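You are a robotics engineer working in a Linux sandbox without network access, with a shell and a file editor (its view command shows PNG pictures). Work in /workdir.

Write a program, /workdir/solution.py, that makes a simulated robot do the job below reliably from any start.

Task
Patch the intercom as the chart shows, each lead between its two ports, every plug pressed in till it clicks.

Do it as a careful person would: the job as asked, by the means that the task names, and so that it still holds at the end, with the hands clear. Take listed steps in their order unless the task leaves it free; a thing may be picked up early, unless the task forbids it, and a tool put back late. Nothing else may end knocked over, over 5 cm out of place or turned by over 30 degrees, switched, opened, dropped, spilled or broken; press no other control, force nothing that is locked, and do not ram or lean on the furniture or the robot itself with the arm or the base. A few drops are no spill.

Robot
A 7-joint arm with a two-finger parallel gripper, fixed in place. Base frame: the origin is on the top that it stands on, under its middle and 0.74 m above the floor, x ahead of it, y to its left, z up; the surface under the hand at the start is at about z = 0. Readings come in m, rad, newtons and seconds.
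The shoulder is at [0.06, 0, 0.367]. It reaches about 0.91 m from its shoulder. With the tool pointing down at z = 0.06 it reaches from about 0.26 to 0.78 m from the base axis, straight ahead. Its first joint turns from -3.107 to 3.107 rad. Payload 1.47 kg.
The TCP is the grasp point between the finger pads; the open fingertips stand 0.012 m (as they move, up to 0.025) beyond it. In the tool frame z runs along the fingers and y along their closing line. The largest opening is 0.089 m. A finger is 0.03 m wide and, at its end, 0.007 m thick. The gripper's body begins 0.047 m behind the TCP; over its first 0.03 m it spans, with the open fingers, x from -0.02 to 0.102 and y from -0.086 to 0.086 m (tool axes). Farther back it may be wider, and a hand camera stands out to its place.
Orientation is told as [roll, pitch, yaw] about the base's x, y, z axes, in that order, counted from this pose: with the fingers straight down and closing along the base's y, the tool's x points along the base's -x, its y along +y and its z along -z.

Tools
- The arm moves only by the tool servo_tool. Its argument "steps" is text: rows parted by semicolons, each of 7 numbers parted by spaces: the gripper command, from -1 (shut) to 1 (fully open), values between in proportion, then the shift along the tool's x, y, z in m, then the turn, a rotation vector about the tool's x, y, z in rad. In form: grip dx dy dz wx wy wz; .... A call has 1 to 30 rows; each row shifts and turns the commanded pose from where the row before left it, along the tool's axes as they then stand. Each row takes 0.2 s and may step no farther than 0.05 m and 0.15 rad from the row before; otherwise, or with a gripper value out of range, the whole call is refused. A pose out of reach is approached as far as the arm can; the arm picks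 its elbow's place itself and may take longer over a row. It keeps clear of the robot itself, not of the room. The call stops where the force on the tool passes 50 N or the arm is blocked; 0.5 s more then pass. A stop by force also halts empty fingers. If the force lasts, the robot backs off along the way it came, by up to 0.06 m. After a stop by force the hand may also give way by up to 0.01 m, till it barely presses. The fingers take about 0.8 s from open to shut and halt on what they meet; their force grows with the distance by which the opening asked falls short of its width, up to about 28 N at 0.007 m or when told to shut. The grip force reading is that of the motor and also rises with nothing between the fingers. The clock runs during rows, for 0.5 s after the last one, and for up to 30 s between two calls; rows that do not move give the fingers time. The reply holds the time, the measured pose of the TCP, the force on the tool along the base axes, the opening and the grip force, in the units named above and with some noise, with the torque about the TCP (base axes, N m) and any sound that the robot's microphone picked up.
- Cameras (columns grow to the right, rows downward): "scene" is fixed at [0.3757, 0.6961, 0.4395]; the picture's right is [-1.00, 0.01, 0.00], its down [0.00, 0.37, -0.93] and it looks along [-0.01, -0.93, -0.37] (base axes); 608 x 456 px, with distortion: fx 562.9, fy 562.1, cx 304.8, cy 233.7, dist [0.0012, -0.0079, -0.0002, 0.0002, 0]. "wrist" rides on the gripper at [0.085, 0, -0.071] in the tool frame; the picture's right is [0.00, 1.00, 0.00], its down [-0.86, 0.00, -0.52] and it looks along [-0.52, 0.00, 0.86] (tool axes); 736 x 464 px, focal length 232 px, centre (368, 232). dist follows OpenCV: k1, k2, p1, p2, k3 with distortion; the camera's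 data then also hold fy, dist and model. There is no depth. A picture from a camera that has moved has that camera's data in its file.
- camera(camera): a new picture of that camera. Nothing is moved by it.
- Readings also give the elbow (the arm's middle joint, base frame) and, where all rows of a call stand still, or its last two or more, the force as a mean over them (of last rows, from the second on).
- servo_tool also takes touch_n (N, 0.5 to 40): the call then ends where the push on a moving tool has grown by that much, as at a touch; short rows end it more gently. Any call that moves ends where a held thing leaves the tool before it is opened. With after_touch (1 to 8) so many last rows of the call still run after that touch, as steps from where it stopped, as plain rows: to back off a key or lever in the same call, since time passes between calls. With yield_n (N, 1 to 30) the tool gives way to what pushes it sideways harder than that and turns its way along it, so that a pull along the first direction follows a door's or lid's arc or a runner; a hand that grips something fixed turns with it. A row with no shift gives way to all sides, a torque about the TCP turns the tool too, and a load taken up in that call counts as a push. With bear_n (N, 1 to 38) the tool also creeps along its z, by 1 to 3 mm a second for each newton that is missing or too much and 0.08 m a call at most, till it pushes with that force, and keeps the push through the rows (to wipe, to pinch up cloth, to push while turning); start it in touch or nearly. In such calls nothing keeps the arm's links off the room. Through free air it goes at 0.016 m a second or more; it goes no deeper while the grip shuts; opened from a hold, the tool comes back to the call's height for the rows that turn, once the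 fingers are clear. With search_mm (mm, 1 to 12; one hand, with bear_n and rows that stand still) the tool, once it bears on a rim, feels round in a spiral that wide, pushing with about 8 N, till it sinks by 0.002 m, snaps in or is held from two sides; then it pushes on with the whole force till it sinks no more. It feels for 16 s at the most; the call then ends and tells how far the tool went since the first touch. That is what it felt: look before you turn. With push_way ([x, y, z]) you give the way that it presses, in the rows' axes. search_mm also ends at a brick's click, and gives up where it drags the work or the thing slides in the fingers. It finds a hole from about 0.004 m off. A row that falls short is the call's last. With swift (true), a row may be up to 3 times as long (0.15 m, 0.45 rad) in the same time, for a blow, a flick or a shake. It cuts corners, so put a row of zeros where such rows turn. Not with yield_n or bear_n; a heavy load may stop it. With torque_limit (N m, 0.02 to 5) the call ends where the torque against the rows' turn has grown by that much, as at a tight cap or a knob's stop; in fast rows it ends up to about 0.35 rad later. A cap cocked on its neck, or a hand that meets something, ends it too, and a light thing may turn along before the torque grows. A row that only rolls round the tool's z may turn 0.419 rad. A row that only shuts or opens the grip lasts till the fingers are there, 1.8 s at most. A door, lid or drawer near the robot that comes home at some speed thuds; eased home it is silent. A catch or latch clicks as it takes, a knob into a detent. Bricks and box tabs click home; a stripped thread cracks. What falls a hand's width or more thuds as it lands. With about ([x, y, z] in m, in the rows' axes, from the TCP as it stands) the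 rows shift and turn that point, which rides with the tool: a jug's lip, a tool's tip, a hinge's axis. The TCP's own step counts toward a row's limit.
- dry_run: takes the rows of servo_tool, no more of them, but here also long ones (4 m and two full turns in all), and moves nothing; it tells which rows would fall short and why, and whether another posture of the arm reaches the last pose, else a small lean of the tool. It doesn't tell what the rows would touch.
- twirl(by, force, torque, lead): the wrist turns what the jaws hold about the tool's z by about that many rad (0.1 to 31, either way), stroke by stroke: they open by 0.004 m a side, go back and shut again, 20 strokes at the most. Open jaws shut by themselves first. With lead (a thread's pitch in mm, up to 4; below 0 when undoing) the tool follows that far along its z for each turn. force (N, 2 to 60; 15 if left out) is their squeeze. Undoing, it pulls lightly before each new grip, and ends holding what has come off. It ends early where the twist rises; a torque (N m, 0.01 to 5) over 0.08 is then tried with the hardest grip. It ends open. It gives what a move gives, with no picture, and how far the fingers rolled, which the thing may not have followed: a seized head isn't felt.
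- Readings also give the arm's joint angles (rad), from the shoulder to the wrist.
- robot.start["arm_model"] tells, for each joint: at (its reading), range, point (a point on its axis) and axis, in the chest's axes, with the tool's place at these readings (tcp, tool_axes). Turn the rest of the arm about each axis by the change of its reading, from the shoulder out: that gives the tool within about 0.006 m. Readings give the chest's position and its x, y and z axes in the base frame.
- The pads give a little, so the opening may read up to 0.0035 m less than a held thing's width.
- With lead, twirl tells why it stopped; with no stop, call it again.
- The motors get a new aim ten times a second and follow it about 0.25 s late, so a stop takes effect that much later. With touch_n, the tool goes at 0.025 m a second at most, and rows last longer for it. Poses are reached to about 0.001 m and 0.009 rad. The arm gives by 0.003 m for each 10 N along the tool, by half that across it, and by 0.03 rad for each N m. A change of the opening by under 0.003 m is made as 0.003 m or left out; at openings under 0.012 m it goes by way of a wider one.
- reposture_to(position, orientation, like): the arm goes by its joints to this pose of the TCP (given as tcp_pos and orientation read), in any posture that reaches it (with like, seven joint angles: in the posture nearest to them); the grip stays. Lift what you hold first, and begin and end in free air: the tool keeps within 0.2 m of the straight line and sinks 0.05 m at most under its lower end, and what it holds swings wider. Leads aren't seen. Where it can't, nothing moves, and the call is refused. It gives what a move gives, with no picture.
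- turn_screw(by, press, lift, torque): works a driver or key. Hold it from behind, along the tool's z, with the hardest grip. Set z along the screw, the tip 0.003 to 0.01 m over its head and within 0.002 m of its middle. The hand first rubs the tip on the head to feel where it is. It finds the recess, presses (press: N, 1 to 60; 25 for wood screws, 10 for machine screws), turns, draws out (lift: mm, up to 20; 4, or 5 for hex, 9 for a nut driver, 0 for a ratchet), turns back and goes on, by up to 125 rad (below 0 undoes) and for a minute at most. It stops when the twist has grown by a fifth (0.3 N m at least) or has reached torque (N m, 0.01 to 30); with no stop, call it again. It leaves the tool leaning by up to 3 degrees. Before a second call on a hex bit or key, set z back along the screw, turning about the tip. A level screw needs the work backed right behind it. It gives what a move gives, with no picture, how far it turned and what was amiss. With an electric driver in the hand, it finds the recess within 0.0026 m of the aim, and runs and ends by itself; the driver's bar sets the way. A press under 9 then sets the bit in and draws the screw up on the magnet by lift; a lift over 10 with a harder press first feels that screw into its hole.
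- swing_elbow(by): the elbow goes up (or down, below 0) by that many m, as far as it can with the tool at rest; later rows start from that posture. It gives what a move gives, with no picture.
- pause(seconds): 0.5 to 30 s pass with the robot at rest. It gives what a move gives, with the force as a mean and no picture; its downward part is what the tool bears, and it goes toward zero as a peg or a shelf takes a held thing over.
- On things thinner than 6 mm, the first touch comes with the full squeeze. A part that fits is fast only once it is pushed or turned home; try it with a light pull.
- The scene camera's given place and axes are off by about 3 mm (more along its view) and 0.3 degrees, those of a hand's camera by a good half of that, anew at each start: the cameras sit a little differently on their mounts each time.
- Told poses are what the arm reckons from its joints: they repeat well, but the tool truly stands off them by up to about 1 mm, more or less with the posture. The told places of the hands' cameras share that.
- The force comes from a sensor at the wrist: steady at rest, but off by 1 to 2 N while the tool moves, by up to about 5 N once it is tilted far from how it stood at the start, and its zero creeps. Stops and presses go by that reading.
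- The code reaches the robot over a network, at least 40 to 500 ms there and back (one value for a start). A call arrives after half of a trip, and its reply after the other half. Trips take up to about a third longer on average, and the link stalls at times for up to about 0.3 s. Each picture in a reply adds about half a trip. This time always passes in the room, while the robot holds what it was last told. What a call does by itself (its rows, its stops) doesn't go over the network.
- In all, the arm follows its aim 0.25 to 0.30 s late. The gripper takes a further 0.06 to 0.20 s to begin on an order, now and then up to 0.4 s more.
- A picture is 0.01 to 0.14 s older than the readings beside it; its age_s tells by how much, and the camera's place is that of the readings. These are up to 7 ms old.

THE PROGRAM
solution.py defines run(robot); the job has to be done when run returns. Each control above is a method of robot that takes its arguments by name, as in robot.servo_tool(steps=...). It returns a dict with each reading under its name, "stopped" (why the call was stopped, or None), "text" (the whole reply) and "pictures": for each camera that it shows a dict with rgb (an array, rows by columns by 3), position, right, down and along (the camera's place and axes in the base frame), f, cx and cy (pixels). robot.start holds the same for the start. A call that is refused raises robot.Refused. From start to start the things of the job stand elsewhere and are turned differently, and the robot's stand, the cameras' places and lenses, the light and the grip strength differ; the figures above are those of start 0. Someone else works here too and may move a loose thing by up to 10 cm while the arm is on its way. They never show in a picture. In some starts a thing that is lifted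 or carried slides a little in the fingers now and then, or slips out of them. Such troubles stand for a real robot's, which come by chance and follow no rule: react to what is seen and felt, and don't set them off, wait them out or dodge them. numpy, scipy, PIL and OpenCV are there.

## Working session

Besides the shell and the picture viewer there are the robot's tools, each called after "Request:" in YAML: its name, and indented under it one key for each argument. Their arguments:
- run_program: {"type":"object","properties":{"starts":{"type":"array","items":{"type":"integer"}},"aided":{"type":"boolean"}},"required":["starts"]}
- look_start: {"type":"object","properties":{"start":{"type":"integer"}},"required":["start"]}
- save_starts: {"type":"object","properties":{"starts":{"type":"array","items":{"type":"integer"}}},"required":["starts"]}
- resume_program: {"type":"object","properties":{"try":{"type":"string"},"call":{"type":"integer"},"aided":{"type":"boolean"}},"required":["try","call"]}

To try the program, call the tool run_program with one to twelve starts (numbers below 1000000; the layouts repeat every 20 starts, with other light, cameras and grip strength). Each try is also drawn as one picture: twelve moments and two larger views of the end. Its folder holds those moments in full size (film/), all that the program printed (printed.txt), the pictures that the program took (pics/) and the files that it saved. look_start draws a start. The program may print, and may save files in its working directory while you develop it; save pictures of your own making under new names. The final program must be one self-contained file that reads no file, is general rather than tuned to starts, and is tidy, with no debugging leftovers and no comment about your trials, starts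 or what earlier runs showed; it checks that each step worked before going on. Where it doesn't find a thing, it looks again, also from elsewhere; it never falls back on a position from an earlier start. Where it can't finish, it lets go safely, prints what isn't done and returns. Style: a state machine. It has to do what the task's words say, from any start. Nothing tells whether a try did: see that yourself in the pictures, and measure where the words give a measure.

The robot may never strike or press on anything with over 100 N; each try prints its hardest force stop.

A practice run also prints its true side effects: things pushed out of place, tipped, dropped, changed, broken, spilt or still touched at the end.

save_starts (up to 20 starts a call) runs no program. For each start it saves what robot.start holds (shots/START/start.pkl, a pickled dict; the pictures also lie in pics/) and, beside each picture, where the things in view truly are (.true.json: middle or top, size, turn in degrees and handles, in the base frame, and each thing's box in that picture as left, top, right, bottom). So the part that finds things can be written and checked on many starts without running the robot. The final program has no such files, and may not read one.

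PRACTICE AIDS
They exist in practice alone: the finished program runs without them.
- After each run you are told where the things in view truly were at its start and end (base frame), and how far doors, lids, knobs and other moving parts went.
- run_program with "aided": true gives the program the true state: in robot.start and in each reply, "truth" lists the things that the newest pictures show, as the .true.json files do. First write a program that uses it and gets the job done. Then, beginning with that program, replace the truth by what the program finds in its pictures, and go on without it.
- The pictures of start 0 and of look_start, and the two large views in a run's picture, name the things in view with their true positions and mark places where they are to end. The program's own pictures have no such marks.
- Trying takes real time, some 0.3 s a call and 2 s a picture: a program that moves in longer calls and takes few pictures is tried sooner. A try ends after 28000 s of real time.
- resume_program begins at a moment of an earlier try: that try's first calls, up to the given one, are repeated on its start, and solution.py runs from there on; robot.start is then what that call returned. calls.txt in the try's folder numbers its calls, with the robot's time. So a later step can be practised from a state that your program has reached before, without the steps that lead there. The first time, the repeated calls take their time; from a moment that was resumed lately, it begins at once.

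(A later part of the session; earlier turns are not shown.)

```bash
cd /workdir && cat src/a_geometry.py src/b_hand.py src/c_view.py
```

```text
"""Patches the intercom as its chart shows.

The wrist camera finds the two port boxes and reads the chart. Each plug is then located from
several views, gripped from above, stood upright in the fingers against a wall of a box, and pressed
into its port till it clicks. Lengths are in metres, angles in radians.
"""
import collections
import copy
import enum
import functools
import itertools

import cv2
import numpy as np
from scipy import ndimage
from scipy.optimize import least_squares, linear_sum_assignment
from scipy.sparse.csgraph import dijkstra
from scipy.spatial.transform import Rotation

UP = np.array([0.0, 0.0, 1.0])
TOOL_AT_ZERO = np.diag([-1.0, 1.0, -1.0])


# ---------------------------------------------------------------------------------------- geometry

def unit(v):
    v = np.asarray(v, float)
    return v / np.maximum(np.linalg.norm(v, axis=-1, keepdims=True), 1e-12)


def turn(vector):
    return Rotation.from_rotvec(vector).as_matrix()


def turn_between(a, b):
    """Rotation vector, in the axes of a, that takes the orientation a to b."""
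    return Rotation.from_matrix(a.T @ b).as_rotvec()


def heading(angle):
    return np.array([np.cos(angle), np.sin(angle), 0.0])


def bearing(v):
    return float(np.arctan2(v[1], v[0]))


def wrap(angle):
    return (angle + np.pi) % (2 * np.pi) - np.pi


def grid(*axes):
    return np.array(list(itertools.product(*axes)), float)


def tool_axes(nose, back, slant):
    """Tool orientation whose fingers stand `slant` off a plug's nose, the camera on the side `back`."""
    z = np.cos(slant) * nose - np.sin(slant) * back
    x = np.sin(slant) * nose + np.cos(slant) * back
    return np.column_stack([x, np.cross(z, x), z])


def pointing_down(yaw, lean=0.0):
    """Fingers down and the camera toward `yaw`; a lean above zero lowers the camera."""
    return tool_axes(-UP, heading(yaw), lean)


def yaw_of(tools):
    """The turn about the vertical that is in tool orientations, whatever their lean."""
    quaternion = Rotation.from_matrix(tools @ pointing_down(0).T).as_quat()
    return wrap(2 * np.arctan2(quaternion[..., 2], quaternion[..., 3]))


def at_height(pose, height):
    return np.array([*pose[0][:2], height]), pose[1]


def stacked(poses):
    """The positions and the orientations of poses as two arrays."""
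    return tuple(np.array(part) for part in zip(*poses))


class Block:
    """A cuboid: its middle, its axes as columns and its half sizes."""

    def __init__(self, middle, axes, half):
        self.middle, self.axes, self.half = np.asarray(middle, float), axes, np.asarray(half, float)

    def point(self, local):
        return self.middle + np.asarray(local, float) @ self.axes.T

    def local(self, points):
        return (points - self.middle) @ self.axes

    def corners(self):
        return self.point(grid(*[(-h, h) for h in self.half]))

    def distance(self, points):
        beyond = np.abs(self.local(points)) - self.half
        return np.linalg.norm(np.maximum(beyond, 0), axis=-1) + np.minimum(beyond.max(-1), 0)

    def entry(self, origin, rays):
        """How far along each ray it enters the block; infinite where it misses."""
        start, way = self.local(origin), rays @ self.axes
        way = np.where(np.abs(way) < 1e-9, 1e-9, way)
        a, b = (-self.half - start) / way, (self.half - start) / way
        near, far = np.minimum(a, b).max(-1), np.maximum(a, b).min(-1)
        return np.where((near < far) & (near > 0), near, np.inf)


def best_of(score, guesses, spread, rounds=8, count=300, shrink=0.65):
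    """Raises score(rows of parameters) by ever narrower random search from the best guesses."""
    random = np.random.default_rng(0)
    guesses = np.atleast_2d(np.asarray(guesses, float))
    values, spread = score(guesses), np.asarray(spread, float)
    for _ in range(rounds):
        elite = np.argsort(-values)[:max(1, count // 25)]
        trials = guesses[random.choice(elite, count)] + spread * random.normal(size=(count, len(spread)))
        guesses = np.vstack([guesses[elite], trials])
        values = np.concatenate([values[elite], score(trials)])
        spread = spread * shrink
    return guesses[np.argmax(values)], float(values.max())


# ------------------------------------------------------------------------------------ hand and arm

FULL_OPENING = 0.089
FINGER_HALF_WIDTH = 0.015
FINGER_REACH = 0.025


def hand_parts(opening):
    """The hand as convex pieces in the tool frame: six of the fingers, then body, cap and camera."""
    inner = opening / 2
    joint_y = inner + 0.026
    joint_z = np.sqrt(0.055 ** 2 - (joint_y - 0.035) ** 2) - 0.091
    tip = joint_z + 0.061

    def prism(outline):
        return np.array([[side * x, y, z] for x, y, z in outline for side in (-1, 1)])

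    finger = [
        prism([(.015, inner, tip), (.015, inner + .007, tip), (.016, inner + .009, tip - .02),
               (.016, inner + .012, tip - .045), (.016, inner, tip - .045)]),
        prism([(.012, inner + .004, tip - .036), (.012, inner + .018, tip - .036), (.01, joint_y + .008, joint_z + .004),
               (.01, joint_y + .008, joint_z - .006), (.012, inner + .004, joint_z - .006)]),
        prism([(.01, joint_y + .008, joint_z + .004), (.008, joint_y + .02, joint_z - .012), (.008, .048, -.085),
               (.012, .012, -.08), (.012, inner + .004, joint_z)])]
    body = np.array([[sx * x, sy * y, z] for x, y, z in [(.024, .044, -.045), (.032, .046, -.09), (.036, .036, -.15)]
                     for sx in (-1, 1) for sy in (-1, 1)])
    cap = grid((-.059, -.036), (-.02, .02), (-.078, -.122))
    camera = np.array([[x, y, z] for x, z in [(.099, -.063), (.113, -.085), (.085, -.102), (.072, -.079)]
                       for y in (-.016, .016)])
    return finger + [part * [1, -1, 1] for part in finger] + [body, cap, camera]


@functools.lru_cache
def hand_cloud(opening):
    """Points all over the hand and the wrist, and how far each is to keep from things."""
    points, margins = [], []
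    for index, part in enumerate(hand_parts(opening)):
        finger_end = index in (0, 3)
        cell = 0.008 if finger_end else 0.014
        spread = np.array([a + (b - a) * t for a, b in itertools.combinations(part, 2) for t in np.linspace(0, 1, 9)])
        spread = np.vstack([part, spread[np.unique(np.round(spread / cell), axis=0, return_index=True)[1]]])
        points.append(spread)
        margins.append(np.full(len(spread), 0.002 if finger_end else 0.006))
    points.append(grid([0], [0], np.arange(-0.29, -0.15, 0.02)))
    margins.append(np.full(len(points[-1]), 0.052))
    return np.vstack(points), np.concatenate(margins)


class Chain:
    """The arm's joints: which poses it reaches with the elbow on top, and at which angles."""

    def __init__(self, start):
        model, chest = start["arm_model"], np.array(start["chest axes"], float)
        self.at, self.limits = np.array(model["at"], float), np.array(model["range"], float)
        self.points = np.array(model["point"]) @ chest + start["chest position"]
        self.tcp = np.array(model["tcp"]) @ chest + start["chest position"]
        self.axes = unit(np.array(model["axis"]) @ chest)
        self.tool = Rotation.from_matrix((np.array(model["tool_axes"]) @ chest).T).as_matrix()
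        self.foot = self.points[0] * [1, 1, 0]

    def forward(self, angles):
        """TCP, tool axes, joint points and joint axes for rows of joint angles."""
        rotation, shift = np.tile(np.eye(3), (len(angles), 1, 1)), np.zeros((len(angles), 3))
        points, axes = [], []
        for point, axis, angle in zip(self.points, self.axes, (angles - self.at).T):
            points.append(rotation @ point + shift)
            axes.append(rotation @ axis)
            rotation = rotation @ turn(angle[:, None] * axis)
            shift = points[-1] - rotation @ point
        return rotation @ self.tcp + shift, rotation @ self.tool, np.stack(points, 1), np.stack(axes, 1)

    def roll(self, positions, tools):
        """Roughly the last joint's angle at poses."""
        out = positions - 0.25 * tools[..., 2] - self.foot
        return wrap(np.arctan2(out[..., 1], out[..., 0]) - yaw_of(tools))

    def inverse(self, positions, tools):
        """Joint angles for poses, how far these stay inside their limits, and the joints' places."""
        out, free = positions - 0.25 * tools[:, :, 2] - self.foot, [0, 1, 3, 4, 5, 6]
        angles = np.tile([0, 0.4, 0, 2.2, 0, 0.9, 0], (len(positions), 1))
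        angles[:, 0], angles[:, 6] = np.arctan2(out[:, 1], out[:, 0]), self.roll(positions, tools)
        for _ in range(40):
            tcp, tool, points, axes = self.forward(angles)
            error = np.hstack([positions - tcp, 0.3 * Rotation.from_matrix(tools @ tool.transpose(0, 2, 1)).as_rotvec()])
            if np.abs(error).max() < 2e-4:
                break
            rates = np.concatenate([np.cross(axes, tcp[:, None] - points), 0.3 * axes], -1)[:, free]
            step = np.linalg.solve(rates @ rates.transpose(0, 2, 1) + 1e-4 * np.eye(6), rates @ error[..., None])[..., 0]
            angles[:, free] += step / np.maximum(1, np.abs(step).max(1, keepdims=True) / 0.3)
        angles[:, 6] = wrap(angles[:, 6])
        _, shoulder, _, elbow, forearm, wrist, flange = angles.T
        room = np.column_stack([angles - self.limits[:, 0], self.limits[:, 1] - angles, shoulder + 0.75, elbow - 0.55,
                                2.2 - np.abs(forearm), wrist - 0.05, 3.7 - np.abs(forearm + flange)])
        return angles, np.where(np.abs(error).max(1) < 2e-3, room.min(1), -1.0), points


class Arm:
    """The robot's controls, the pose that it was last told, and the sounds heard so far."""

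    def __init__(self, robot):
        self.robot, self.chain, self.grip = robot, Chain(robot.start), 1.0
        self.clicks = self.pops = 0
        self.note(robot.start)
        self.aim = self.position, self.axes

    def note(self, reply):
        self.reply, self.position = reply, np.array(reply["tcp_pos"], float)
        self.axes = Rotation.from_euler("xyz", reply["orientation"]).as_matrix() @ TOOL_AT_ZERO
        self.opening, self.force = reply["gripper_width"], np.array(reply["wrist_force"], float)
        self.angles, self.torque = np.array(reply["joint angles"], float), np.array(reply["torque"], float)
        heard = str(reply.get("heard"))
        self.clicks += "snap" in heard or "click" in heard
        self.pops += "pop" in heard

    def rows(self, poses, step, swivel):
        """Rows from the aim through the poses, each with the pose at which it ends."""
        (position, axes), rows = self.aim, []
        for goal, goal_axes in poses:
            shift, twist = goal - position, turn_between(axes, goal_axes)
            count = int(np.ceil(max(np.linalg.norm(shift) / step, np.linalg.norm(twist) / swivel, 1) - 1e-6))
            for _ in range(count):
                row = [self.grip, *(shift / count @ axes), *(twist / count)]
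                position, axes = position + shift / count, axes @ turn(twist / count)
                rows.append((" ".join(f"{value:.6f}" for value in row), (position, axes)))
        return rows

    def follow(self, poses, step=0.03, swivel=0.065, **options):
        """Goes through the poses; true if nothing stopped it."""
        rows = self.rows(poses, step, swivel)
        for first in range(0, len(rows), 30):
            part = rows[first:first + 30]
            self.note(self.robot.servo_tool(steps="; ".join(text for text, _ in part), **options))
            self.aim = part[-1][1]
            give = 0.006 + 0.002 * np.linalg.norm(self.force)
            astray = np.linalg.norm(self.position - self.aim[0]) > give or np.linalg.norm(turn_between(self.axes, self.aim[1])) > 0.08
            if self.reply["stopped"] or astray or "bear_n" in options:
                self.aim = self.position, self.axes
                return False
        return True

    def shift(self, by, **options):
        return self.follow([(self.aim[0] + by, self.aim[1])], **options)

    def rest(self):
        """Stands still, so that the force is read as a mean; that force."""
        self.follow([self.aim] * 3)
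        return self.force

    def felt_something(self):
        """Whether the last move was ended by a force or by the loss of what was held."""
        return any(word in (self.reply["stopped"] or "") for word in ("force", "left", "blocked"))

    def set_jaws(self, opening):
        """The opening for the moves to come."""
        self.grip = float(np.clip(2 * opening / FULL_OPENING - 1, -1, 1))

    def jaws(self, opening):
        self.set_jaws(opening)
        return self.follow([self.aim])

    def bear_down(self, force, **options):
        """Creeps straight down till it pushes with a force."""
        self.follow([self.aim] * (3 if options else 10), bear_n=force, push_way=(-UP @ self.aim[1]).tolist(), **options)

    def reposture(self, pose, like):
        """Goes by the joints to a pose, in the posture nearest to the given one."""
        orientation = Rotation.from_matrix(pose[1] @ TOOL_AT_ZERO).as_euler("xyz")
        try:
            self.note(self.robot.reposture_to(position=pose[0].tolist(), orientation=orientation.tolist(),
                                              like=np.clip(like, *self.chain.limits.T).tolist()))
        except self.robot.Refused:
            return False
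        self.aim = self.position, self.axes
        return not self.reply["stopped"]

    def swing(self, postures, pose):
        """Goes by the joints through postures, of which the last is given more exactly as a pose."""
        stops = np.vstack([np.linspace(a, b, 2 + int(abs(b[0] - a[0]) / 0.9))[1:] for a, b in zip([self.angles, *postures], postures)])
        poses = list(zip(*self.chain.forward(stops)[:2]))
        return all(self.reposture(*stop) for stop in zip(poses[:-1] + [pose], stops))

    def picture(self):
        reply = self.robot.camera(camera="wrist")
        if "tcp_pos" in reply:
            self.note(reply)
        return View(reply["pictures"]["wrist"], self.position, self.axes, self.opening)


# ---------------------------------------------------------------------------------------- pictures

# Hue (degrees), the hue's leeway and the saturation from which a pixel counts as of that colour.
COLOURS = {"red": (356, 15, 0.40), "orange": (23, 12, 0.46), "yellow": (49, 14, 0.44),
           "green": (135, 45, 0.27), "blue": (222, 22, 0.40)}


def ramp(value, width):
    return np.clip(0.5 + value / width, 0, 1)


class View:
    """One picture of the wrist camera."""

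    def __init__(self, picture, tcp, axes, opening):
        self.rgb = np.asarray(picture["rgb"])[..., :3].astype(np.float32)
        self.grey = self.rgb.mean(-1)
        self.f, self.centre = picture["f"], np.array([picture["cx"], picture["cy"]])
        self.told_position = np.array(picture["position"], float)
        self.told_axes = Rotation.from_matrix(np.array([picture[k] for k in ("right", "down", "along")]).T).as_matrix()
        self.tcp, self.tool = tcp, axes
        self.remount(np.zeros(6))
        covered = np.zeros(self.grey.shape, np.uint8)
        for part in hand_parts(opening)[:7]:
            pixels, depth = self.project(tcp + part @ axes.T)
            pixels = pixels[depth > 0.008]
            cv2.fillConvexPoly(covered, cv2.convexHull(np.clip(pixels, -4000, 4000).astype(np.int32)), 1)
        self.hand = covered
        self.clear = 1 - cv2.dilate(covered, np.ones((13, 13), np.uint8)).astype(np.float32)

    def remount(self, mount):
        """Corrects the told pose by the camera's shift and turn on its mount."""
        self.position = self.told_position + self.told_axes @ mount[:3]
        self.axes = self.told_axes @ turn(mount[3:])

    def project(self, points):
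        local = (points - self.position) @ self.axes
        depth = local[..., 2]
        return self.centre + self.f * local[..., :2] / np.maximum(depth, 1e-3)[..., None], depth

    def rays(self, pixels):
        plane = (np.asarray(pixels, float) - self.centre) / self.f
        return np.concatenate([plane, np.ones_like(plane[..., :1])], -1) @ self.axes.T

    def sample(self, image, points):
        """Values of an image at an array (rows, columns, 3) of points; zero outside of it."""
        pixels = np.clip(self.project(points)[0], -10, 5000).astype(np.float32)
        return cv2.remap(image, pixels, None, cv2.INTER_LINEAR)

    def pick(self, image, points):
        """Values of an image at the pixels nearest to any number of points; zero outside of it."""
        pixels, depth = self.project(points)
        column, row = np.clip(np.round(pixels) + 1, 0, np.array(image.shape[::-1]) + 1).astype(int).T
        return np.pad(image, 1)[row, column] * (depth > 0.01)

    def flatten(self, image, corner, column_step, row_step, size):
        """The image as it lies on a plane: pixel (column, row) is at corner plus so many steps."""
        lens = np.array([[self.f, 0, self.centre[0]], [0, self.f, self.centre[1]], [0, 0, 1]])
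        mapping = lens @ self.axes.T @ np.column_stack([column_step, row_step, corner - self.position])
        flat = cv2.warpPerspective(image, mapping, size, flags=cv2.INTER_LINEAR | cv2.WARP_INVERSE_MAP)
        flat[mapping[2, 0] * np.arange(size[0]) + mapping[2, 1] * np.arange(size[1])[:, None] + mapping[2, 2] < 0.01] = 0
        return flat

    def sort_colours(self, white):
        """Works out how much each pixel is of each lead's colour."""
        balanced = cv2.GaussianBlur(self.rgb, (0, 0), 0.6) * (white.mean() / white).astype(np.float32)
        hue, saturation, value = cv2.split(cv2.cvtColor(balanced, cv2.COLOR_RGB2HSV))
        saturation = saturation * value / (value + 10)
        self.colour = {}
        for name, (middle, leeway, least) in COLOURS.items():
            off = np.abs((hue - middle + 180) % 360 - 180)
            self.colour[name] = ramp(leeway - off, 6) * ramp(saturation - least, 0.24) * ramp(value - 16, 12)
        self.coloured = np.maximum.reduce(list(self.colour.values()))

    def blank(self, image, block):
        """Clears an image of this view's size where a block shows."""
        cv2.fillConvexPoly(image, cv2.convexHull(self.project(block.corners())[0].astype(np.int32)), 0)
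```

```bash
cd /workdir && cat src/e_room.py src/g_plans.py
```

```text
# ------------------------------------------------------------------------- what the hand must avoid

STAND = [Block([-0.105, 0.043, 0.085], np.eye(3), [0.245, 0.174, 0.015]),
         Block([0.03, 0, 0.035], np.eye(3), [0.11, 0.08, 0.035])]
WALL_BEHIND = 0.33
LOOKING_OPENING = 0.03
CABLE_LENGTH = 0.30
# Half sizes of the space over the boxes that cables take: most of them, and their standing loops too.
CABLES, LOOPS = (0.13, 0.16, 0.115), (0.15, 0.2, 0.17)
# High postures for detours; a joint given as nan goes on as it would without the detour.
DRAWN_IN = np.array([np.nan, -0.49, 0, 2.46, 0, 1.17, np.nan])
UPPER_ARM_UPRIGHT = np.array([np.nan, 0, np.nan, 1.9, 0, 1.2, np.nan])


class Site:
    """The table and what stands on it, as far as it is known."""

    def __init__(self, chain):
        self.chain, self.boxes, self.chart = chain, [], None
        self.seated = {}

    def chart_blocks(self):
        if self.chart is None:
            return []
        foot, axes = self.chart * [1, 1, 0], turn(self.chart[2] * UP)
        return [Block(foot + axes @ on_chart(0, 0.152), axes @ turn([0, CHART_LEAN, 0]), [0.002, 0.21, 0.153]),
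                Block(foot + axes @ [0.097, 0, 0], axes, [0.097, 0.21, 0.003])]

    def opaque(self):
        return self.boxes + STAND + self.chart_blocks()[:1]

    def first_hit(self, origin, rays):
        """How far along each ray it meets the table or something opaque."""
        table = origin[2] / np.maximum(-rays[:, 2], 1e-3)
        return np.minimum.reduce([table] + [block.entry(origin, rays) for block in self.opaque()])

    def hidden(self, origin, points, slack):
        """Whether something opaque stands before each point, by more than the slack."""
        distance, rays = np.linalg.norm(points - origin, axis=1), unit(points - origin)
        return np.any([block.entry(origin, rays) < distance - slack for block in self.opaque()], 0)

    def seated_blocks(self, colour=None):
        return [Block(self.boxes[b].ports[port], self.boxes[b].axes, [0.007, 0.008, 0.038])
                for (b, port), lead in self.seated.items() if colour in (None, lead)]

    def tall_things(self):
        """Blocks that the arm's links could touch, each with a margin."""
        if self.chart is None:
            return [(Block([0, 0, 0], np.eye(3), [2, 2, 0.27]), 0)]
        exchange = self.boxes[1]
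        wall = Block(exchange.point([WALL_BEHIND + 0.2, 0, 0]), exchange.axes, [0.2, 1.5, 1.5])
        return [(self.chart_blocks()[0], 0.007), (wall, 0.005)]

    def obstacles(self, above=None):
        """Blocks with margins; with `above`, also that space over the boxes and a layer over the table."""
        found = self.tall_things() + [(block, 0.003) for block in STAND + self.chart_blocks()[1:]]
        found.append((Block(self.chain.foot + 0.27 * UP, np.eye(3), [0, 0, 0.15]), 0.066))
        for box in self.boxes:
            found += [(box, 0), (Block(box.middle * [1, 1, 0], box.axes, [0.012, 0.156, 0.007]), 0)]
        found += [(block, 0) for block in self.seated_blocks()]
        if above:
            found.append((Block([0, 0, 0], np.eye(3), [2, 2, 0.04]), 0))
            if self.boxes:
                found.append((Block(self.between_boxes(), self.boxes[0].axes, above if self.seated else (*CABLES[:2], 0.065)), 0))
        return found

    def between_boxes(self):
        return (self.boxes[0].middle + self.boxes[1].middle) / 2 * [1, 1, 0]

    def clearance(self, positions, tools, cloud, above=None):
        """For each pose of the tool, how much room is left beyond the margins."""
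        local, margins = cloud
        points = positions[:, None] + local @ tools.transpose(0, 2, 1)
        room = (points[..., 2] - np.maximum(margins - 0.002, 0)).min(1) + 0.0003
        for block, margin in self.obstacles(above):
            near = block.distance(points[:, ::8]).min(1) < margin + 0.09
            if near.any():
                room[near] = np.minimum(room[near], (block.distance(points[near]) - margins).min(1) - margin)
        return room

    def links_clear(self, joints, spare):
        """Whether the forearm and the wrist keep off everything, for rows of the joints' places."""
        links = np.stack([joints[:, 5], joints[:, 6], (joints[:, 3] + 2 * joints[:, 5]) / 3], 1)
        return np.all([block.distance(links).min(1) > min(margin, 0.035) + spare for block, margin in self.obstacles()], 0)

    def reachable(self, positions, tools, spare=0.04):
        """Whether the arm reaches each pose with its links clear, and its joint angles there."""
        angles, room, joints = self.chain.inverse(positions, tools)
        return (room > spare) & self.links_clear(joints, 0.06), angles

    def levels(self, pose, cloud, above=CABLES):
        """The heights, from the pose's own up, at which the hand over it is clear of the cables."""
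        heights = pose[0][2] + np.arange(0, 0.3, 0.01)
        positions = np.array([[*pose[0][:2], height] for height in heights])
        return heights[self.clearance(positions, np.tile(pose[1], (len(heights), 1, 1)), cloud, above) > -0.001]

    def swing_is_clear(self, postures, cloud, above=CABLES):
        """Whether nothing is in the way of the joints going evenly from each posture to the next."""
        angles = np.vstack([np.linspace(a, b, 2 + int(np.abs((b - a) * [3, 3, 2, 2, 1, 1, 1]).max() / 0.15))
                            for a, b in zip(postures, postures[1:])])
        positions, tools, joints, _ = self.chain.forward(angles)
        allowed = min(self.clearance(positions[:1], tools[:1], cloud)[0], 0) - 0.006
        return self.links_clear(joints[1:], 0.045).all() and self.clearance(positions, tools, cloud, above).min() > allowed

    def swing(self, start, goal, above):
        """Postures that take the empty hand from a posture to a pose or to over it, and where they end; or None."""
        cloud = hand_cloud(LOOKING_OPENING)
        poses = [at_height(goal, height) for height in self.levels(goal, cloud, above)[:17:4]]
        good, ends = self.reachable(*stacked(poses), 0.02) if poses else ([], [])
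        detours = [(), ((DRAWN_IN, 0.5),), ((DRAWN_IN, 0), (DRAWN_IN, 1)), ((UPPER_ARM_UPRIGHT, 0),)]
        for _, index, number in sorted((index + 2.5 * number, index, number) for index in np.flatnonzero(good) for number in range(4)):
            postures = [np.where(np.isnan(shape), start + t * (ends[index] - start), shape) for shape, t in detours[number]]
            if self.swing_is_clear([start, *postures, ends[index]], cloud, above):
                return [*postures, ends[index]], poses[index]
        return None

    def crossing(self, start, goal, sweep, bulge):
        """Poses along an arc round the robot, with the hand turning by `sweep`."""
        (a, a_axes), (b, b_axes), foot = start, goal, self.chain.foot
        yaws = yaw_of(a_axes), yaw_of(b_axes)
        leans = [turn_between(pointing_down(yaw), axes) for yaw, axes in zip(yaws, (a_axes, b_axes))]
        polar = np.array([[np.linalg.norm((p - foot)[:2]), bearing(p - foot), p[2]] for p in (a, b)])
        count = 2 + int(max((np.linalg.norm(b - a) + 2 * abs(bulge)) / 0.03, abs(sweep) / 0.125,
                            np.linalg.norm(leans[1] - leans[0]) / 0.125))
        poses = []
        for t in np.linspace(0, 1, count)[1:]:
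            radius, angle, z = polar[0] + t * (polar[1] - polar[0])
            poses.append((foot + (radius + bulge * np.sin(np.pi * t)) * heading(angle) + z * UP,
                          pointing_down(yaws[0] + t * sweep) @ turn(leans[0] + t * (leans[1] - leans[0]))))
        return poses

    def carriage(self, start, goal, cloud, last_joint, tether, extra_height, above):
        """Poses that take what is held up from start and across to over the goal without a touch, or None.

        A tether (a point and a length) keeps the way low where a cable would be drawn taut."""
        def reined(pose):
            if tether is None:
                return pose
            spare = max(tether[1], np.linalg.norm(lifted[0] - tether[0])) ** 2 - np.sum((pose[0] - tether[0])[:2] ** 2)
            return at_height(pose, min(pose[0][2], tether[0][2] + np.sqrt(spare) if spare > 0 else 0))

        short, lifted = wrap(yaw_of(goal[1]) - yaw_of(start[1])), at_height(start, start[0][2] + 0.03)
        upright = start[0], pointing_down(yaw_of(start[1]))
        ways = grid((0, 0.03, 0.06, 0.1, 0.15, 0.22), (short, short - np.copysign(2 * np.pi, short)), (0, 0.06, -0.08), (0, 1))
        lowest = [self.levels(pose, cloud)[:1] for pose in (upright, start, goal)]
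        for more, sweep, bulge, leaning in ways[np.argsort(np.abs(ways) @ [1, 0.01, 0.5, 0.07])]:
            if not len(lowest[int(leaning)]) or not len(lowest[2]):
                continue
            heights = np.array([max(lowest[int(leaning)][0], lifted[0][2]), lowest[2][0]]) + extra_height
            heights = np.maximum(heights, heights.min() + more)
            top = at_height(start if leaning else upright, heights[0])
            rise = self.crossing(lifted, reined(top), 0, 0)
            across = [reined(pose) for pose in self.crossing(top, at_height(goal, heights[1]), sweep, bulge)]
            if self.clearance(*stacked(across), cloud, above).min() < -0.003 or self.clearance(*stacked(rise), cloud).min() < -0.003:
                continue
            good, angles = self.reachable(*stacked(rise + across), -0.09)
            if good.all() and np.abs(np.diff(angles[:, 6], prepend=last_joint)).max() < 2.5:
                return [lifted] + rise + across
        return None

    def viewpoints(self, target, distance, half_size, now, earlier=(), toward=None, yaw=None):
        """Poses of the tool from which the camera sees the target past the fingers, the best first."""
        yaw, free = (yaw_of(now[1]), True) if yaw is None else (yaw, False)
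        options = grid(np.radians(np.arange(0, 360, 30)), np.radians([36, 24, 8]),
                       yaw + np.radians([0, -30, 30, -60, 60, -90, 90, -135, 135, 180]), [1, 1.15, 1.35, 1.6, 2])
        azimuth, off, yaws, factor = options.T
        sight = np.column_stack([np.sin(off) * np.cos(yaw + azimuth), np.sin(off) * np.sin(yaw + azimuth), np.cos(off)])
        ahead = np.arctan2(-sight[:, 0] * np.cos(yaws) - sight[:, 1] * np.sin(yaws), sight[:, 2])
        leeway = np.maximum(0.4 - half_size / (distance * factor), 0)
        lean = np.clip(0, -ahead - 0.19 - leeway, -ahead - 0.19 + leeway)
        tools = turn(yaws[:, None] * UP) @ turn(lean[:, None] * [0, 1, 0]) @ pointing_down(0)
        cameras = target + sight * distance * factor[:, None]
        positions = cameras - tools @ [0.085, 0, -0.071]
        cost = 1.5 * (factor - 1) + 0.3 * np.abs(yaws - yaw) + 0.3 * np.abs(lean) - 0.6 * off
        cost += 0.5 * np.linalg.norm(positions - now[0], axis=1)
        cost += 0.1 * free * np.abs(self.chain.roll(positions, tools) - self.chain.roll(*now))
        for position in earlier:
            cost += 2.0 * np.maximum(0, 1 - np.arccos(np.clip(sight @ unit(position - target), -1, 1))) ** 2
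        if toward is not None:
            cost += 3.0 * np.linalg.norm(sight - toward, axis=1)
        for block in self.opaque():
            cost += 2.0 * np.isfinite(block.entry(target + 0.006 * sight, sight))
        cloud, order = hand_cloud(LOOKING_OPENING), np.argsort(cost)
        for chunk in np.array_split(order, len(order) // 60):
            chunk = chunk[self.clearance(positions[chunk], tools[chunk], cloud, LOOPS) > 0]
            if len(chunk):
                for index in chunk[self.reachable(positions[chunk], tools[chunk], 0.12)[0]]:
                    yield positions[index], tools[index]


# -------------------------------------------------------------------------------------------- plans

GRIP_DEPTH = 0.017
SHALLOWEST_GRIP, DEEPEST_GRIP = 0.0225, 0.007
DETOUR_COST = 2.0
SEATED_GAP = 0.0015
UPRIGHT_SLANTS = (0.04, -0.04, 0.1, -0.1, 0.16, -0.16, 0.22, -0.22, 0.28, -0.28, 0.34, -0.34, 0.4)
WALL_BITE = 0.010
FLATTEST_AT_WALL = 1.15


class Grasp:
    """A way to take hold: the tool's pose and the opening on the way there.

    On a plug, `grip` is the grip to expect. On its cable, the plug is `trailing` far off, along the way `toward`,
    and the fingertips may have to go `deeper`, till they touch a lid."""

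    def __init__(self, position, axes, opening, grip=None):
        self.pose, self.opening, self.grip = (position, axes), opening, grip
        self.plug = self.spot = self.toward = None
        self.trailing = self.deeper = 0.0
        self.near = position - 0.035 * axes[:, 2], axes
        self.hover = self.near[0] + 0.03 * UP, axes


def feasible(site, grasps):
    """Whether the hand can come down to each grasp and rise from it again."""
    positions, tools = stacked(grasp.pose for grasp in grasps)
    good = np.ones(len(grasps), bool)
    for opening in {grasp.opening for grasp in grasps}:
        for back, up in ((0, 0), (0.015, 0), (0.035, 0), (0.035, 0.03), (0.035, 0.08), (0, 0.04), (0, 0.09)):
            rows = np.flatnonzero(good & [grasp.opening == opening for grasp in grasps])
            if len(rows):
                good[rows] = site.clearance(positions[rows] - back * tools[rows, :, 2] + up * UP, tools[rows], hand_cloud(opening)) >= 0
    for back, up in ((0, 0), (0.035, 0.03), (0, 0.1)):
        rows = np.flatnonzero(good)
        if len(rows):
            good[rows] = site.reachable(positions[rows] - back * tools[rows, :, 2] + up * UP, tools[rows], 0.06)[0]
    return good


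def practicable(site, options):
    """The cheapest of the (cost, grasp) options that are feasible."""
    options, found = sorted(options, key=lambda option: option[0]), []
    for first in range(0, len(options), 100):
        if len(found) < 25:
            chunk = options[first:first + 100]
            found += itertools.compress(chunk, feasible(site, [grasp for _, grasp in chunk]))
    return found


def in_the_way(grasp, own, others):
    """The cost of the points of leads that would be under a finger or caught between the two."""
    count = 0
    for points, free, weight in ((own, 0.007, 1), (others, 0, 2)):
        x, y, z = ((points - grasp.pose[0]) @ grasp.pose[1]).T
        count += weight * np.sum((np.abs(x) < FINGER_HALF_WIDTH + 0.002) & (z < FINGER_REACH + 0.002) & (z > -0.04)
                                 & (np.abs(y) < grasp.opening / 2 + 0.008) & (np.abs(y) >= free))
    return min(0.1 * count, 1.5) + 0.004 * count


def split(found, colour, plug):
    """The points of a lead, without those of the plug, and the points of all other leads."""
    others = np.vstack([points for name, points in found.items() if name != colour])
    return found[colour][plug.block.distance(found[colour]) > 0.005], others[plug.block.distance(others) > 0.001]


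def plug_grasps(site, key, plug, own, others):
    """Grasps from above on the rear of a plug's body, each with its cost; dear if the plug cannot go on to its port from it.

    The fingers square up a skew or a roll as they shut, or else when the plug is turned in them."""
    @functools.lru_cache
    def seats(pivot, wide, side):
        return bool(seatings(site, key, Grip((pivot, GRIP_DEPTH), 0, wide, side)))

    options = []
    for yaw, lean, tilt in grid(bearing(plug.nose) + np.arange(32) * np.pi / 16, (0, -0.3, 0.3, -0.55, 0.55), (0, -0.15, 0.15, -0.3, 0.3)):
        axes = pointing_down(yaw, lean) @ turn([tilt, 0, 0])
        (ahead, skew, down), faces = plug.nose @ axes, np.abs(axes[:, 1] @ plug.axes[:, :2])
        if abs(skew) > 0.21:
            continue
        slant, side, wide = np.arctan2(ahead, down), 1 if ahead > 0 else -1, bool(faces[0] > faces[1])
        pivot = side * np.clip(0.006 + 0.03 * side * lean, -0.01, 0.01)
        grip = Grip((pivot, GRIP_DEPTH), slant, wide, side)
        cost = 1.5 * abs(skew) + 0.8 * faces.min() + abs(tilt) + 0.5 * abs(lean) + 3 * max(abs(slant) - 1.6, 0)
        cost += 0.05 * abs(site.chain.roll(plug.middle, axes)) + DETOUR_COST * (not seats(pivot, wide, side))
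        for opening, shallower in grid((0.03, 0.023), (0, 0.002, 0.004, 0.006)):
            held = grip.moved(shallower * UP)
            grasp = Grasp(plug.middle - axes @ held.plug().middle, axes, opening, held)
            grasp.spot = plug.middle
            flimsy = 80 * shallower + DETOUR_COST * (held.pivot[1] > SHALLOWEST_GRIP and seats(pivot, wide, side))
            options.append((cost + 35 * (0.03 - opening) + flimsy + in_the_way(grasp, own, others), grasp))
    return practicable(site, options)


def pinch(site, point, axes, opening, depth):
    """The grasp with the fingertips `depth` below a point of a cable, or down on what it lies on."""
    under = [box.height for box in site.boxes if point[2] > box.height and box.distance(point * [1, 1, 0] + box.height * UP) < 0.012]
    corner = axes @ [-np.clip(10 * axes[2, 0], -1, 1) * (FINGER_HALF_WIDTH - 0.005), 0, FINGER_REACH]
    floor = (max(under) + 0.002 if under else 0) + 0.0003 + abs(axes[2, 1]) * (opening / 2 + 0.007)
    grasp = Grasp(np.array([*point[:2], max(point[2] - depth, floor) + 0.005 * abs(axes[2, 0])]) - corner, axes, opening)
    grasp.deeper = 0.0017 * (bool(under) and floor > point[2] - depth)
    return grasp


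def cable_grasps(site, colour, plug, own, others):
    """Grasps on a plug's cable, by which it can be drawn elsewhere; each with its cost."""
    manners = np.vstack([grid((0, -0.3, 0.3, -0.55, 0.55), [0], [0]), grid((-0.55, 0, 0.55), (-0.6, 0.6), [0]), grid([0], [0], (-0.3, 0.3))])
    options = []
    for point, length, way in along_cable(plug, own):
        piece = own[np.linalg.norm(own - point, axis=1) < 0.011]
        rooted = any(block.distance(point) < 0.04 and point[2] > block.middle[2] + 0.02 for block in site.seated_blocks(colour))
        if len(piece) < 6 or not 0.008 < length < 0.19 or rooted:
            continue
        spread, ways = np.linalg.eigh(np.cov(piece.T))
        along = ways[:, 2] * np.copysign(1, ways[:, 2] @ way)
        for yaw, (lean, skew, tilt) in itertools.product(bearing(along) + np.array([0, np.pi]), manners):
            axes = pointing_down(yaw + skew, lean) @ turn([tilt, 0, 0])
            if spread[2] < 2.5 * spread[1] or abs(along @ axes[:, 2]) > 0.75 or tilt and point[2] < 0.012:
                continue
            for opening, depth, extra in ((0.024, 0.01, 0), (0.015, 0.005, 0.3)):
                grasp = pinch(site, piece.mean(0), axes, opening, depth)
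                grasp.spot, grasp.toward, grasp.trailing = point, along, length
                options.append((DETOUR_COST + 1.5 + extra + axes[2, 2] + 0.5 * abs(skew) + 9 * abs(length - 0.02)
                                + 0.05 * abs(site.chain.roll(*grasp.pose)) + in_the_way(grasp, own, others), grasp))
    return practicable(site, options)


def resting_places(site, views, now, trailing, port, tail, length, reach, earlier):
    """Poses at which what is held could be laid, so that the plug, `trailing` further on, is on open table; each with its cost.

    They head more or less away from `tail`, where the cable comes from: about `length` from it and at most `reach`.
    Places where the plug was laid earlier are dearer."""
    radius, angle, aside = grid(np.arange(0.2, 0.62, 0.025), np.arange(-2.0, 2.0, 0.07), (0, -0.7, 0.7, -1.4, 1.4)).T
    spots = site.chain.foot + np.column_stack([radius * np.cos(angle), radius * np.sin(angle), np.full(len(angle), BODY_HALF[1])])
    away = (spots - tail) * [1, 1, 0]
    yaws, apart = np.arctan2(away[:, 1], away[:, 0]) + aside, np.linalg.norm(away, axis=1)
    ends = spots + 0.8 * trailing * np.column_stack([np.cos(yaws), np.sin(yaws), 0 * yaws])
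    solid = site.boxes + STAND + site.chart_blocks() + [Block(site.between_boxes(), site.boxes[0].axes, [0.1, 0.135, 1])]
    room = np.min([block.distance(ends * [1, 1, 0] + min(block.middle[2], 0.1) * UP) for block in solid], 0)
    costs = 0.6 * np.linalg.norm(spots - now.middle, axis=1) + 0.4 * np.linalg.norm(ends - port, axis=1)
    costs += 0.3 * busy(views, site, ends, 0.045) + 1.5 * np.maximum(length - apart, 0) + 2 * np.maximum(0.1 - room, 0)
    costs += 1.5 * np.maximum(0.3 - np.linalg.norm(ends - site.chain.foot, axis=1), 0)
    costs += 1.5 * np.maximum(0.2 - np.abs((ends - site.between_boxes()) @ site.boxes[0].axes[:, 1]), 0)
    costs += 0.06 * np.abs(aside) + 0.03 * np.abs(wrap(yaws - bearing(now.nose)))
    costs += sum(0.3 * np.maximum(1 - np.linalg.norm(ends - other, axis=1) / 0.15, 0) for other in earlier)
    for index in np.flatnonzero((room > 0.04) & (apart < reach) & (np.linalg.norm(spots - port, axis=1) < 0.5)):
        axes = lying_axes(yaws[index])
        yield costs[index], Plug(spots[index] - BODY_MIDDLE * axes[:, 2], axes)


def laying_poses(site, held, trailing, places):
    """Poses of the tool with what it holds a little over the cheapest (cost, place) that it gets to, and as level as can be."""
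    forward = np.sign(held.nose[0]) if abs(held.nose[0]) > 0.3 else 1
    lean = forward * np.clip(np.arccos(held.nose[2]) - np.pi / 2, -0.5, 0.3)
    height = 0.003 + 0.4 * trailing - (cloud_with(held)[0] @ pointing_down(0, lean)[2]).min()
    options = []
    for cost, place in sorted(places, key=lambda option: option[0])[:800]:
        axes = pointing_down(bearing(forward * place.nose), lean)
        options.append((cost, Grasp(*at_height((place.middle - axes @ held.middle, axes), height), LOOKING_OPENING)))
    return [at_height(grasp.pose, height + 0.008) for _, grasp in practicable(site, options)[:24:3]]


def seated_plug(site, key):
    box = site.boxes[key[0]]
    return Plug(box.ports[key[1]] + SEATED_GAP * UP, np.column_stack([box.axes[:, 1], box.axes[:, 0], -UP]))


def seating_pose(site, key, grip, yaw):
    """The tool's pose at which the held plug is home in a port."""
    axes = pointing_down(yaw, grip.slant)
    return seated_plug(site, key).origin - axes @ grip.plug().origin, axes


def seatings(site, key, grip, slants=UPRIGHT_SLANTS):
    """The (slant, yaw) at which the hand can bring a plug home in a port, the most upright first."""
    yaws = site.boxes[key[0]].pose[2] + np.array([0, np.pi]) + (0 if grip.wide else np.pi / 2)
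    options = list(itertools.product(slants, yaws))
    positions, tools = stacked(seating_pose(site, key, grip.at(slant), yaw) for slant, yaw in options)
    good = np.all([site.clearance(positions + up * UP, tools, hand_cloud(0.024)) >= 0 for up in (0, 0.03, 0.07)], 0)
    for up in (-0.006, 0.04, 0.12):
        good &= site.reachable(positions + up * UP, tools, 0.03)[0]
    return list(itertools.compress(options, good))


class Pivot:
    """A place on a box's wall against which the hand turns the plug in its fingers, from one slant to another.

    The hand leans over the box while the plug would otherwise meet the wall too squarely; `last` is the plug's angle
    to the wall in the end."""

    def __init__(self, spot, inward, first, goal, last):
        self.spot, self.inward, self.side = spot, inward, np.sign(first - goal)
        first, goal = self.side * first, self.side * goal
        self.slants = goal, max(first - 0.4, goal + 0.1)
        self.leans = goal - last, max(goal - last, first - FLATTEST_AT_WALL)

    def pose(self, grip, press):
        """The tool's pose with the nose's lip `press` beyond the wall; a flat plug starts lower, as its lip may ride up."""
        lean = np.interp(self.side * grip.slant, self.slants, self.leans)
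        lower = np.interp(self.side * grip.slant - lean, (0.75, FLATTEST_AT_WALL), (0, 0.006))
        axes = pointing_down(bearing(self.side * self.inward), self.side * lean)
        return self.spot + press * self.inward - lower * UP - axes @ grip.lip(self.side), axes

    def beyond(self, grip, position, axes):
        """How far the lip is beyond the wall with the tool at a pose."""
        return (position + axes @ grip.lip(self.side) - self.spot) @ self.inward

    def slant_felt(self, grip, position, axes):
        """The plug's slant, if its lip touches the wall with the tool at this pose."""
        slants = np.arcsin(-axes[2, 0]) + self.side * np.linspace(-0.4, 1.4, 91)
        return float(np.interp(0, [self.beyond(grip.at(slant), position, axes) for slant in slants], slants))


def pivots(site, views, grip, goal, start, key, anchor, failed):
    """Places at which the plug can be turned to the goal slant, the handiest first."""
    roll, port, options = site.chain.roll, site.boxes[key[0]].ports[key[1]], []
    final = roll(*stacked(seating_pose(site, key, grip.at(goal), yaw) for _, yaw in seatings(site, key, grip, [goal])))
    side = np.sign(grip.slant - goal)
    for box in site.boxes:
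        for axis, way, last in itertools.product((0, 1), (-1, 1), {0.04, max(side * goal, 0.04)}):
            outward, reach = way * box.axes[:, axis], box.half[1 - axis] - 0.013
            inner = axis == 0 and outward @ (site.between_boxes() - box.middle) > 0
            for along in np.linspace(-reach, reach, 2 * int(reach / 0.015) + 1):
                spot = box.middle + box.half[axis] * outward + along * box.axes[:, 1 - axis] + (box.half[2] - WALL_BITE) * UP
                place = Pivot(spot, -outward, grip.slant, goal, last)
                there = roll(*place.pose(grip.at(goal), 0))
                turning = abs(there - roll(*start)) + np.abs(final - there).min()
                if anchor is None or np.linalg.norm(spot - anchor) < CABLE_LENGTH - 0.06:
                    options.append((0.2 * inner + np.linalg.norm(spot - port) + np.linalg.norm(spot - start[0]) + 0.05 * turning
                                    + 0.3 * sum(np.linalg.norm(spot - other) < 0.035 for other in failed) + 0.1 * last, place))
    edges = np.array([place.spot + (WALL_BITE + 0.001) * UP for _, place in options])
    order = np.argsort([cost for cost, _ in options] + 0.2 * busy(views, site, edges, 0.02))
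    for chunk in np.array_split(order, 1 + len(order) // 15):
        places = [options[index][1] for index in chunk]
        good = np.ones(len(places), bool)
        for done, press, up in ((0, -0.01, 0), (0, -0.01, 0.05), (0, -0.01, 0.11), (0.25, 0.003, 0.002), (0.6, 0.003, 0.002),
                                (1, 0.004, 0), (1, -0.008, 0.05)):
            now = grip.at(grip.slant + done * (goal - grip.slant))
            positions, tools = stacked(place.pose(now, press) for place in places)
            good &= site.clearance(positions + up * UP, tools, cloud_with(now.plug()) if press < 0 else hand_cloud(0.016)) >= 0
            good &= site.reachable(positions + up * UP, tools, 0.06)[0]
        yield from itertools.compress(places, good)
```

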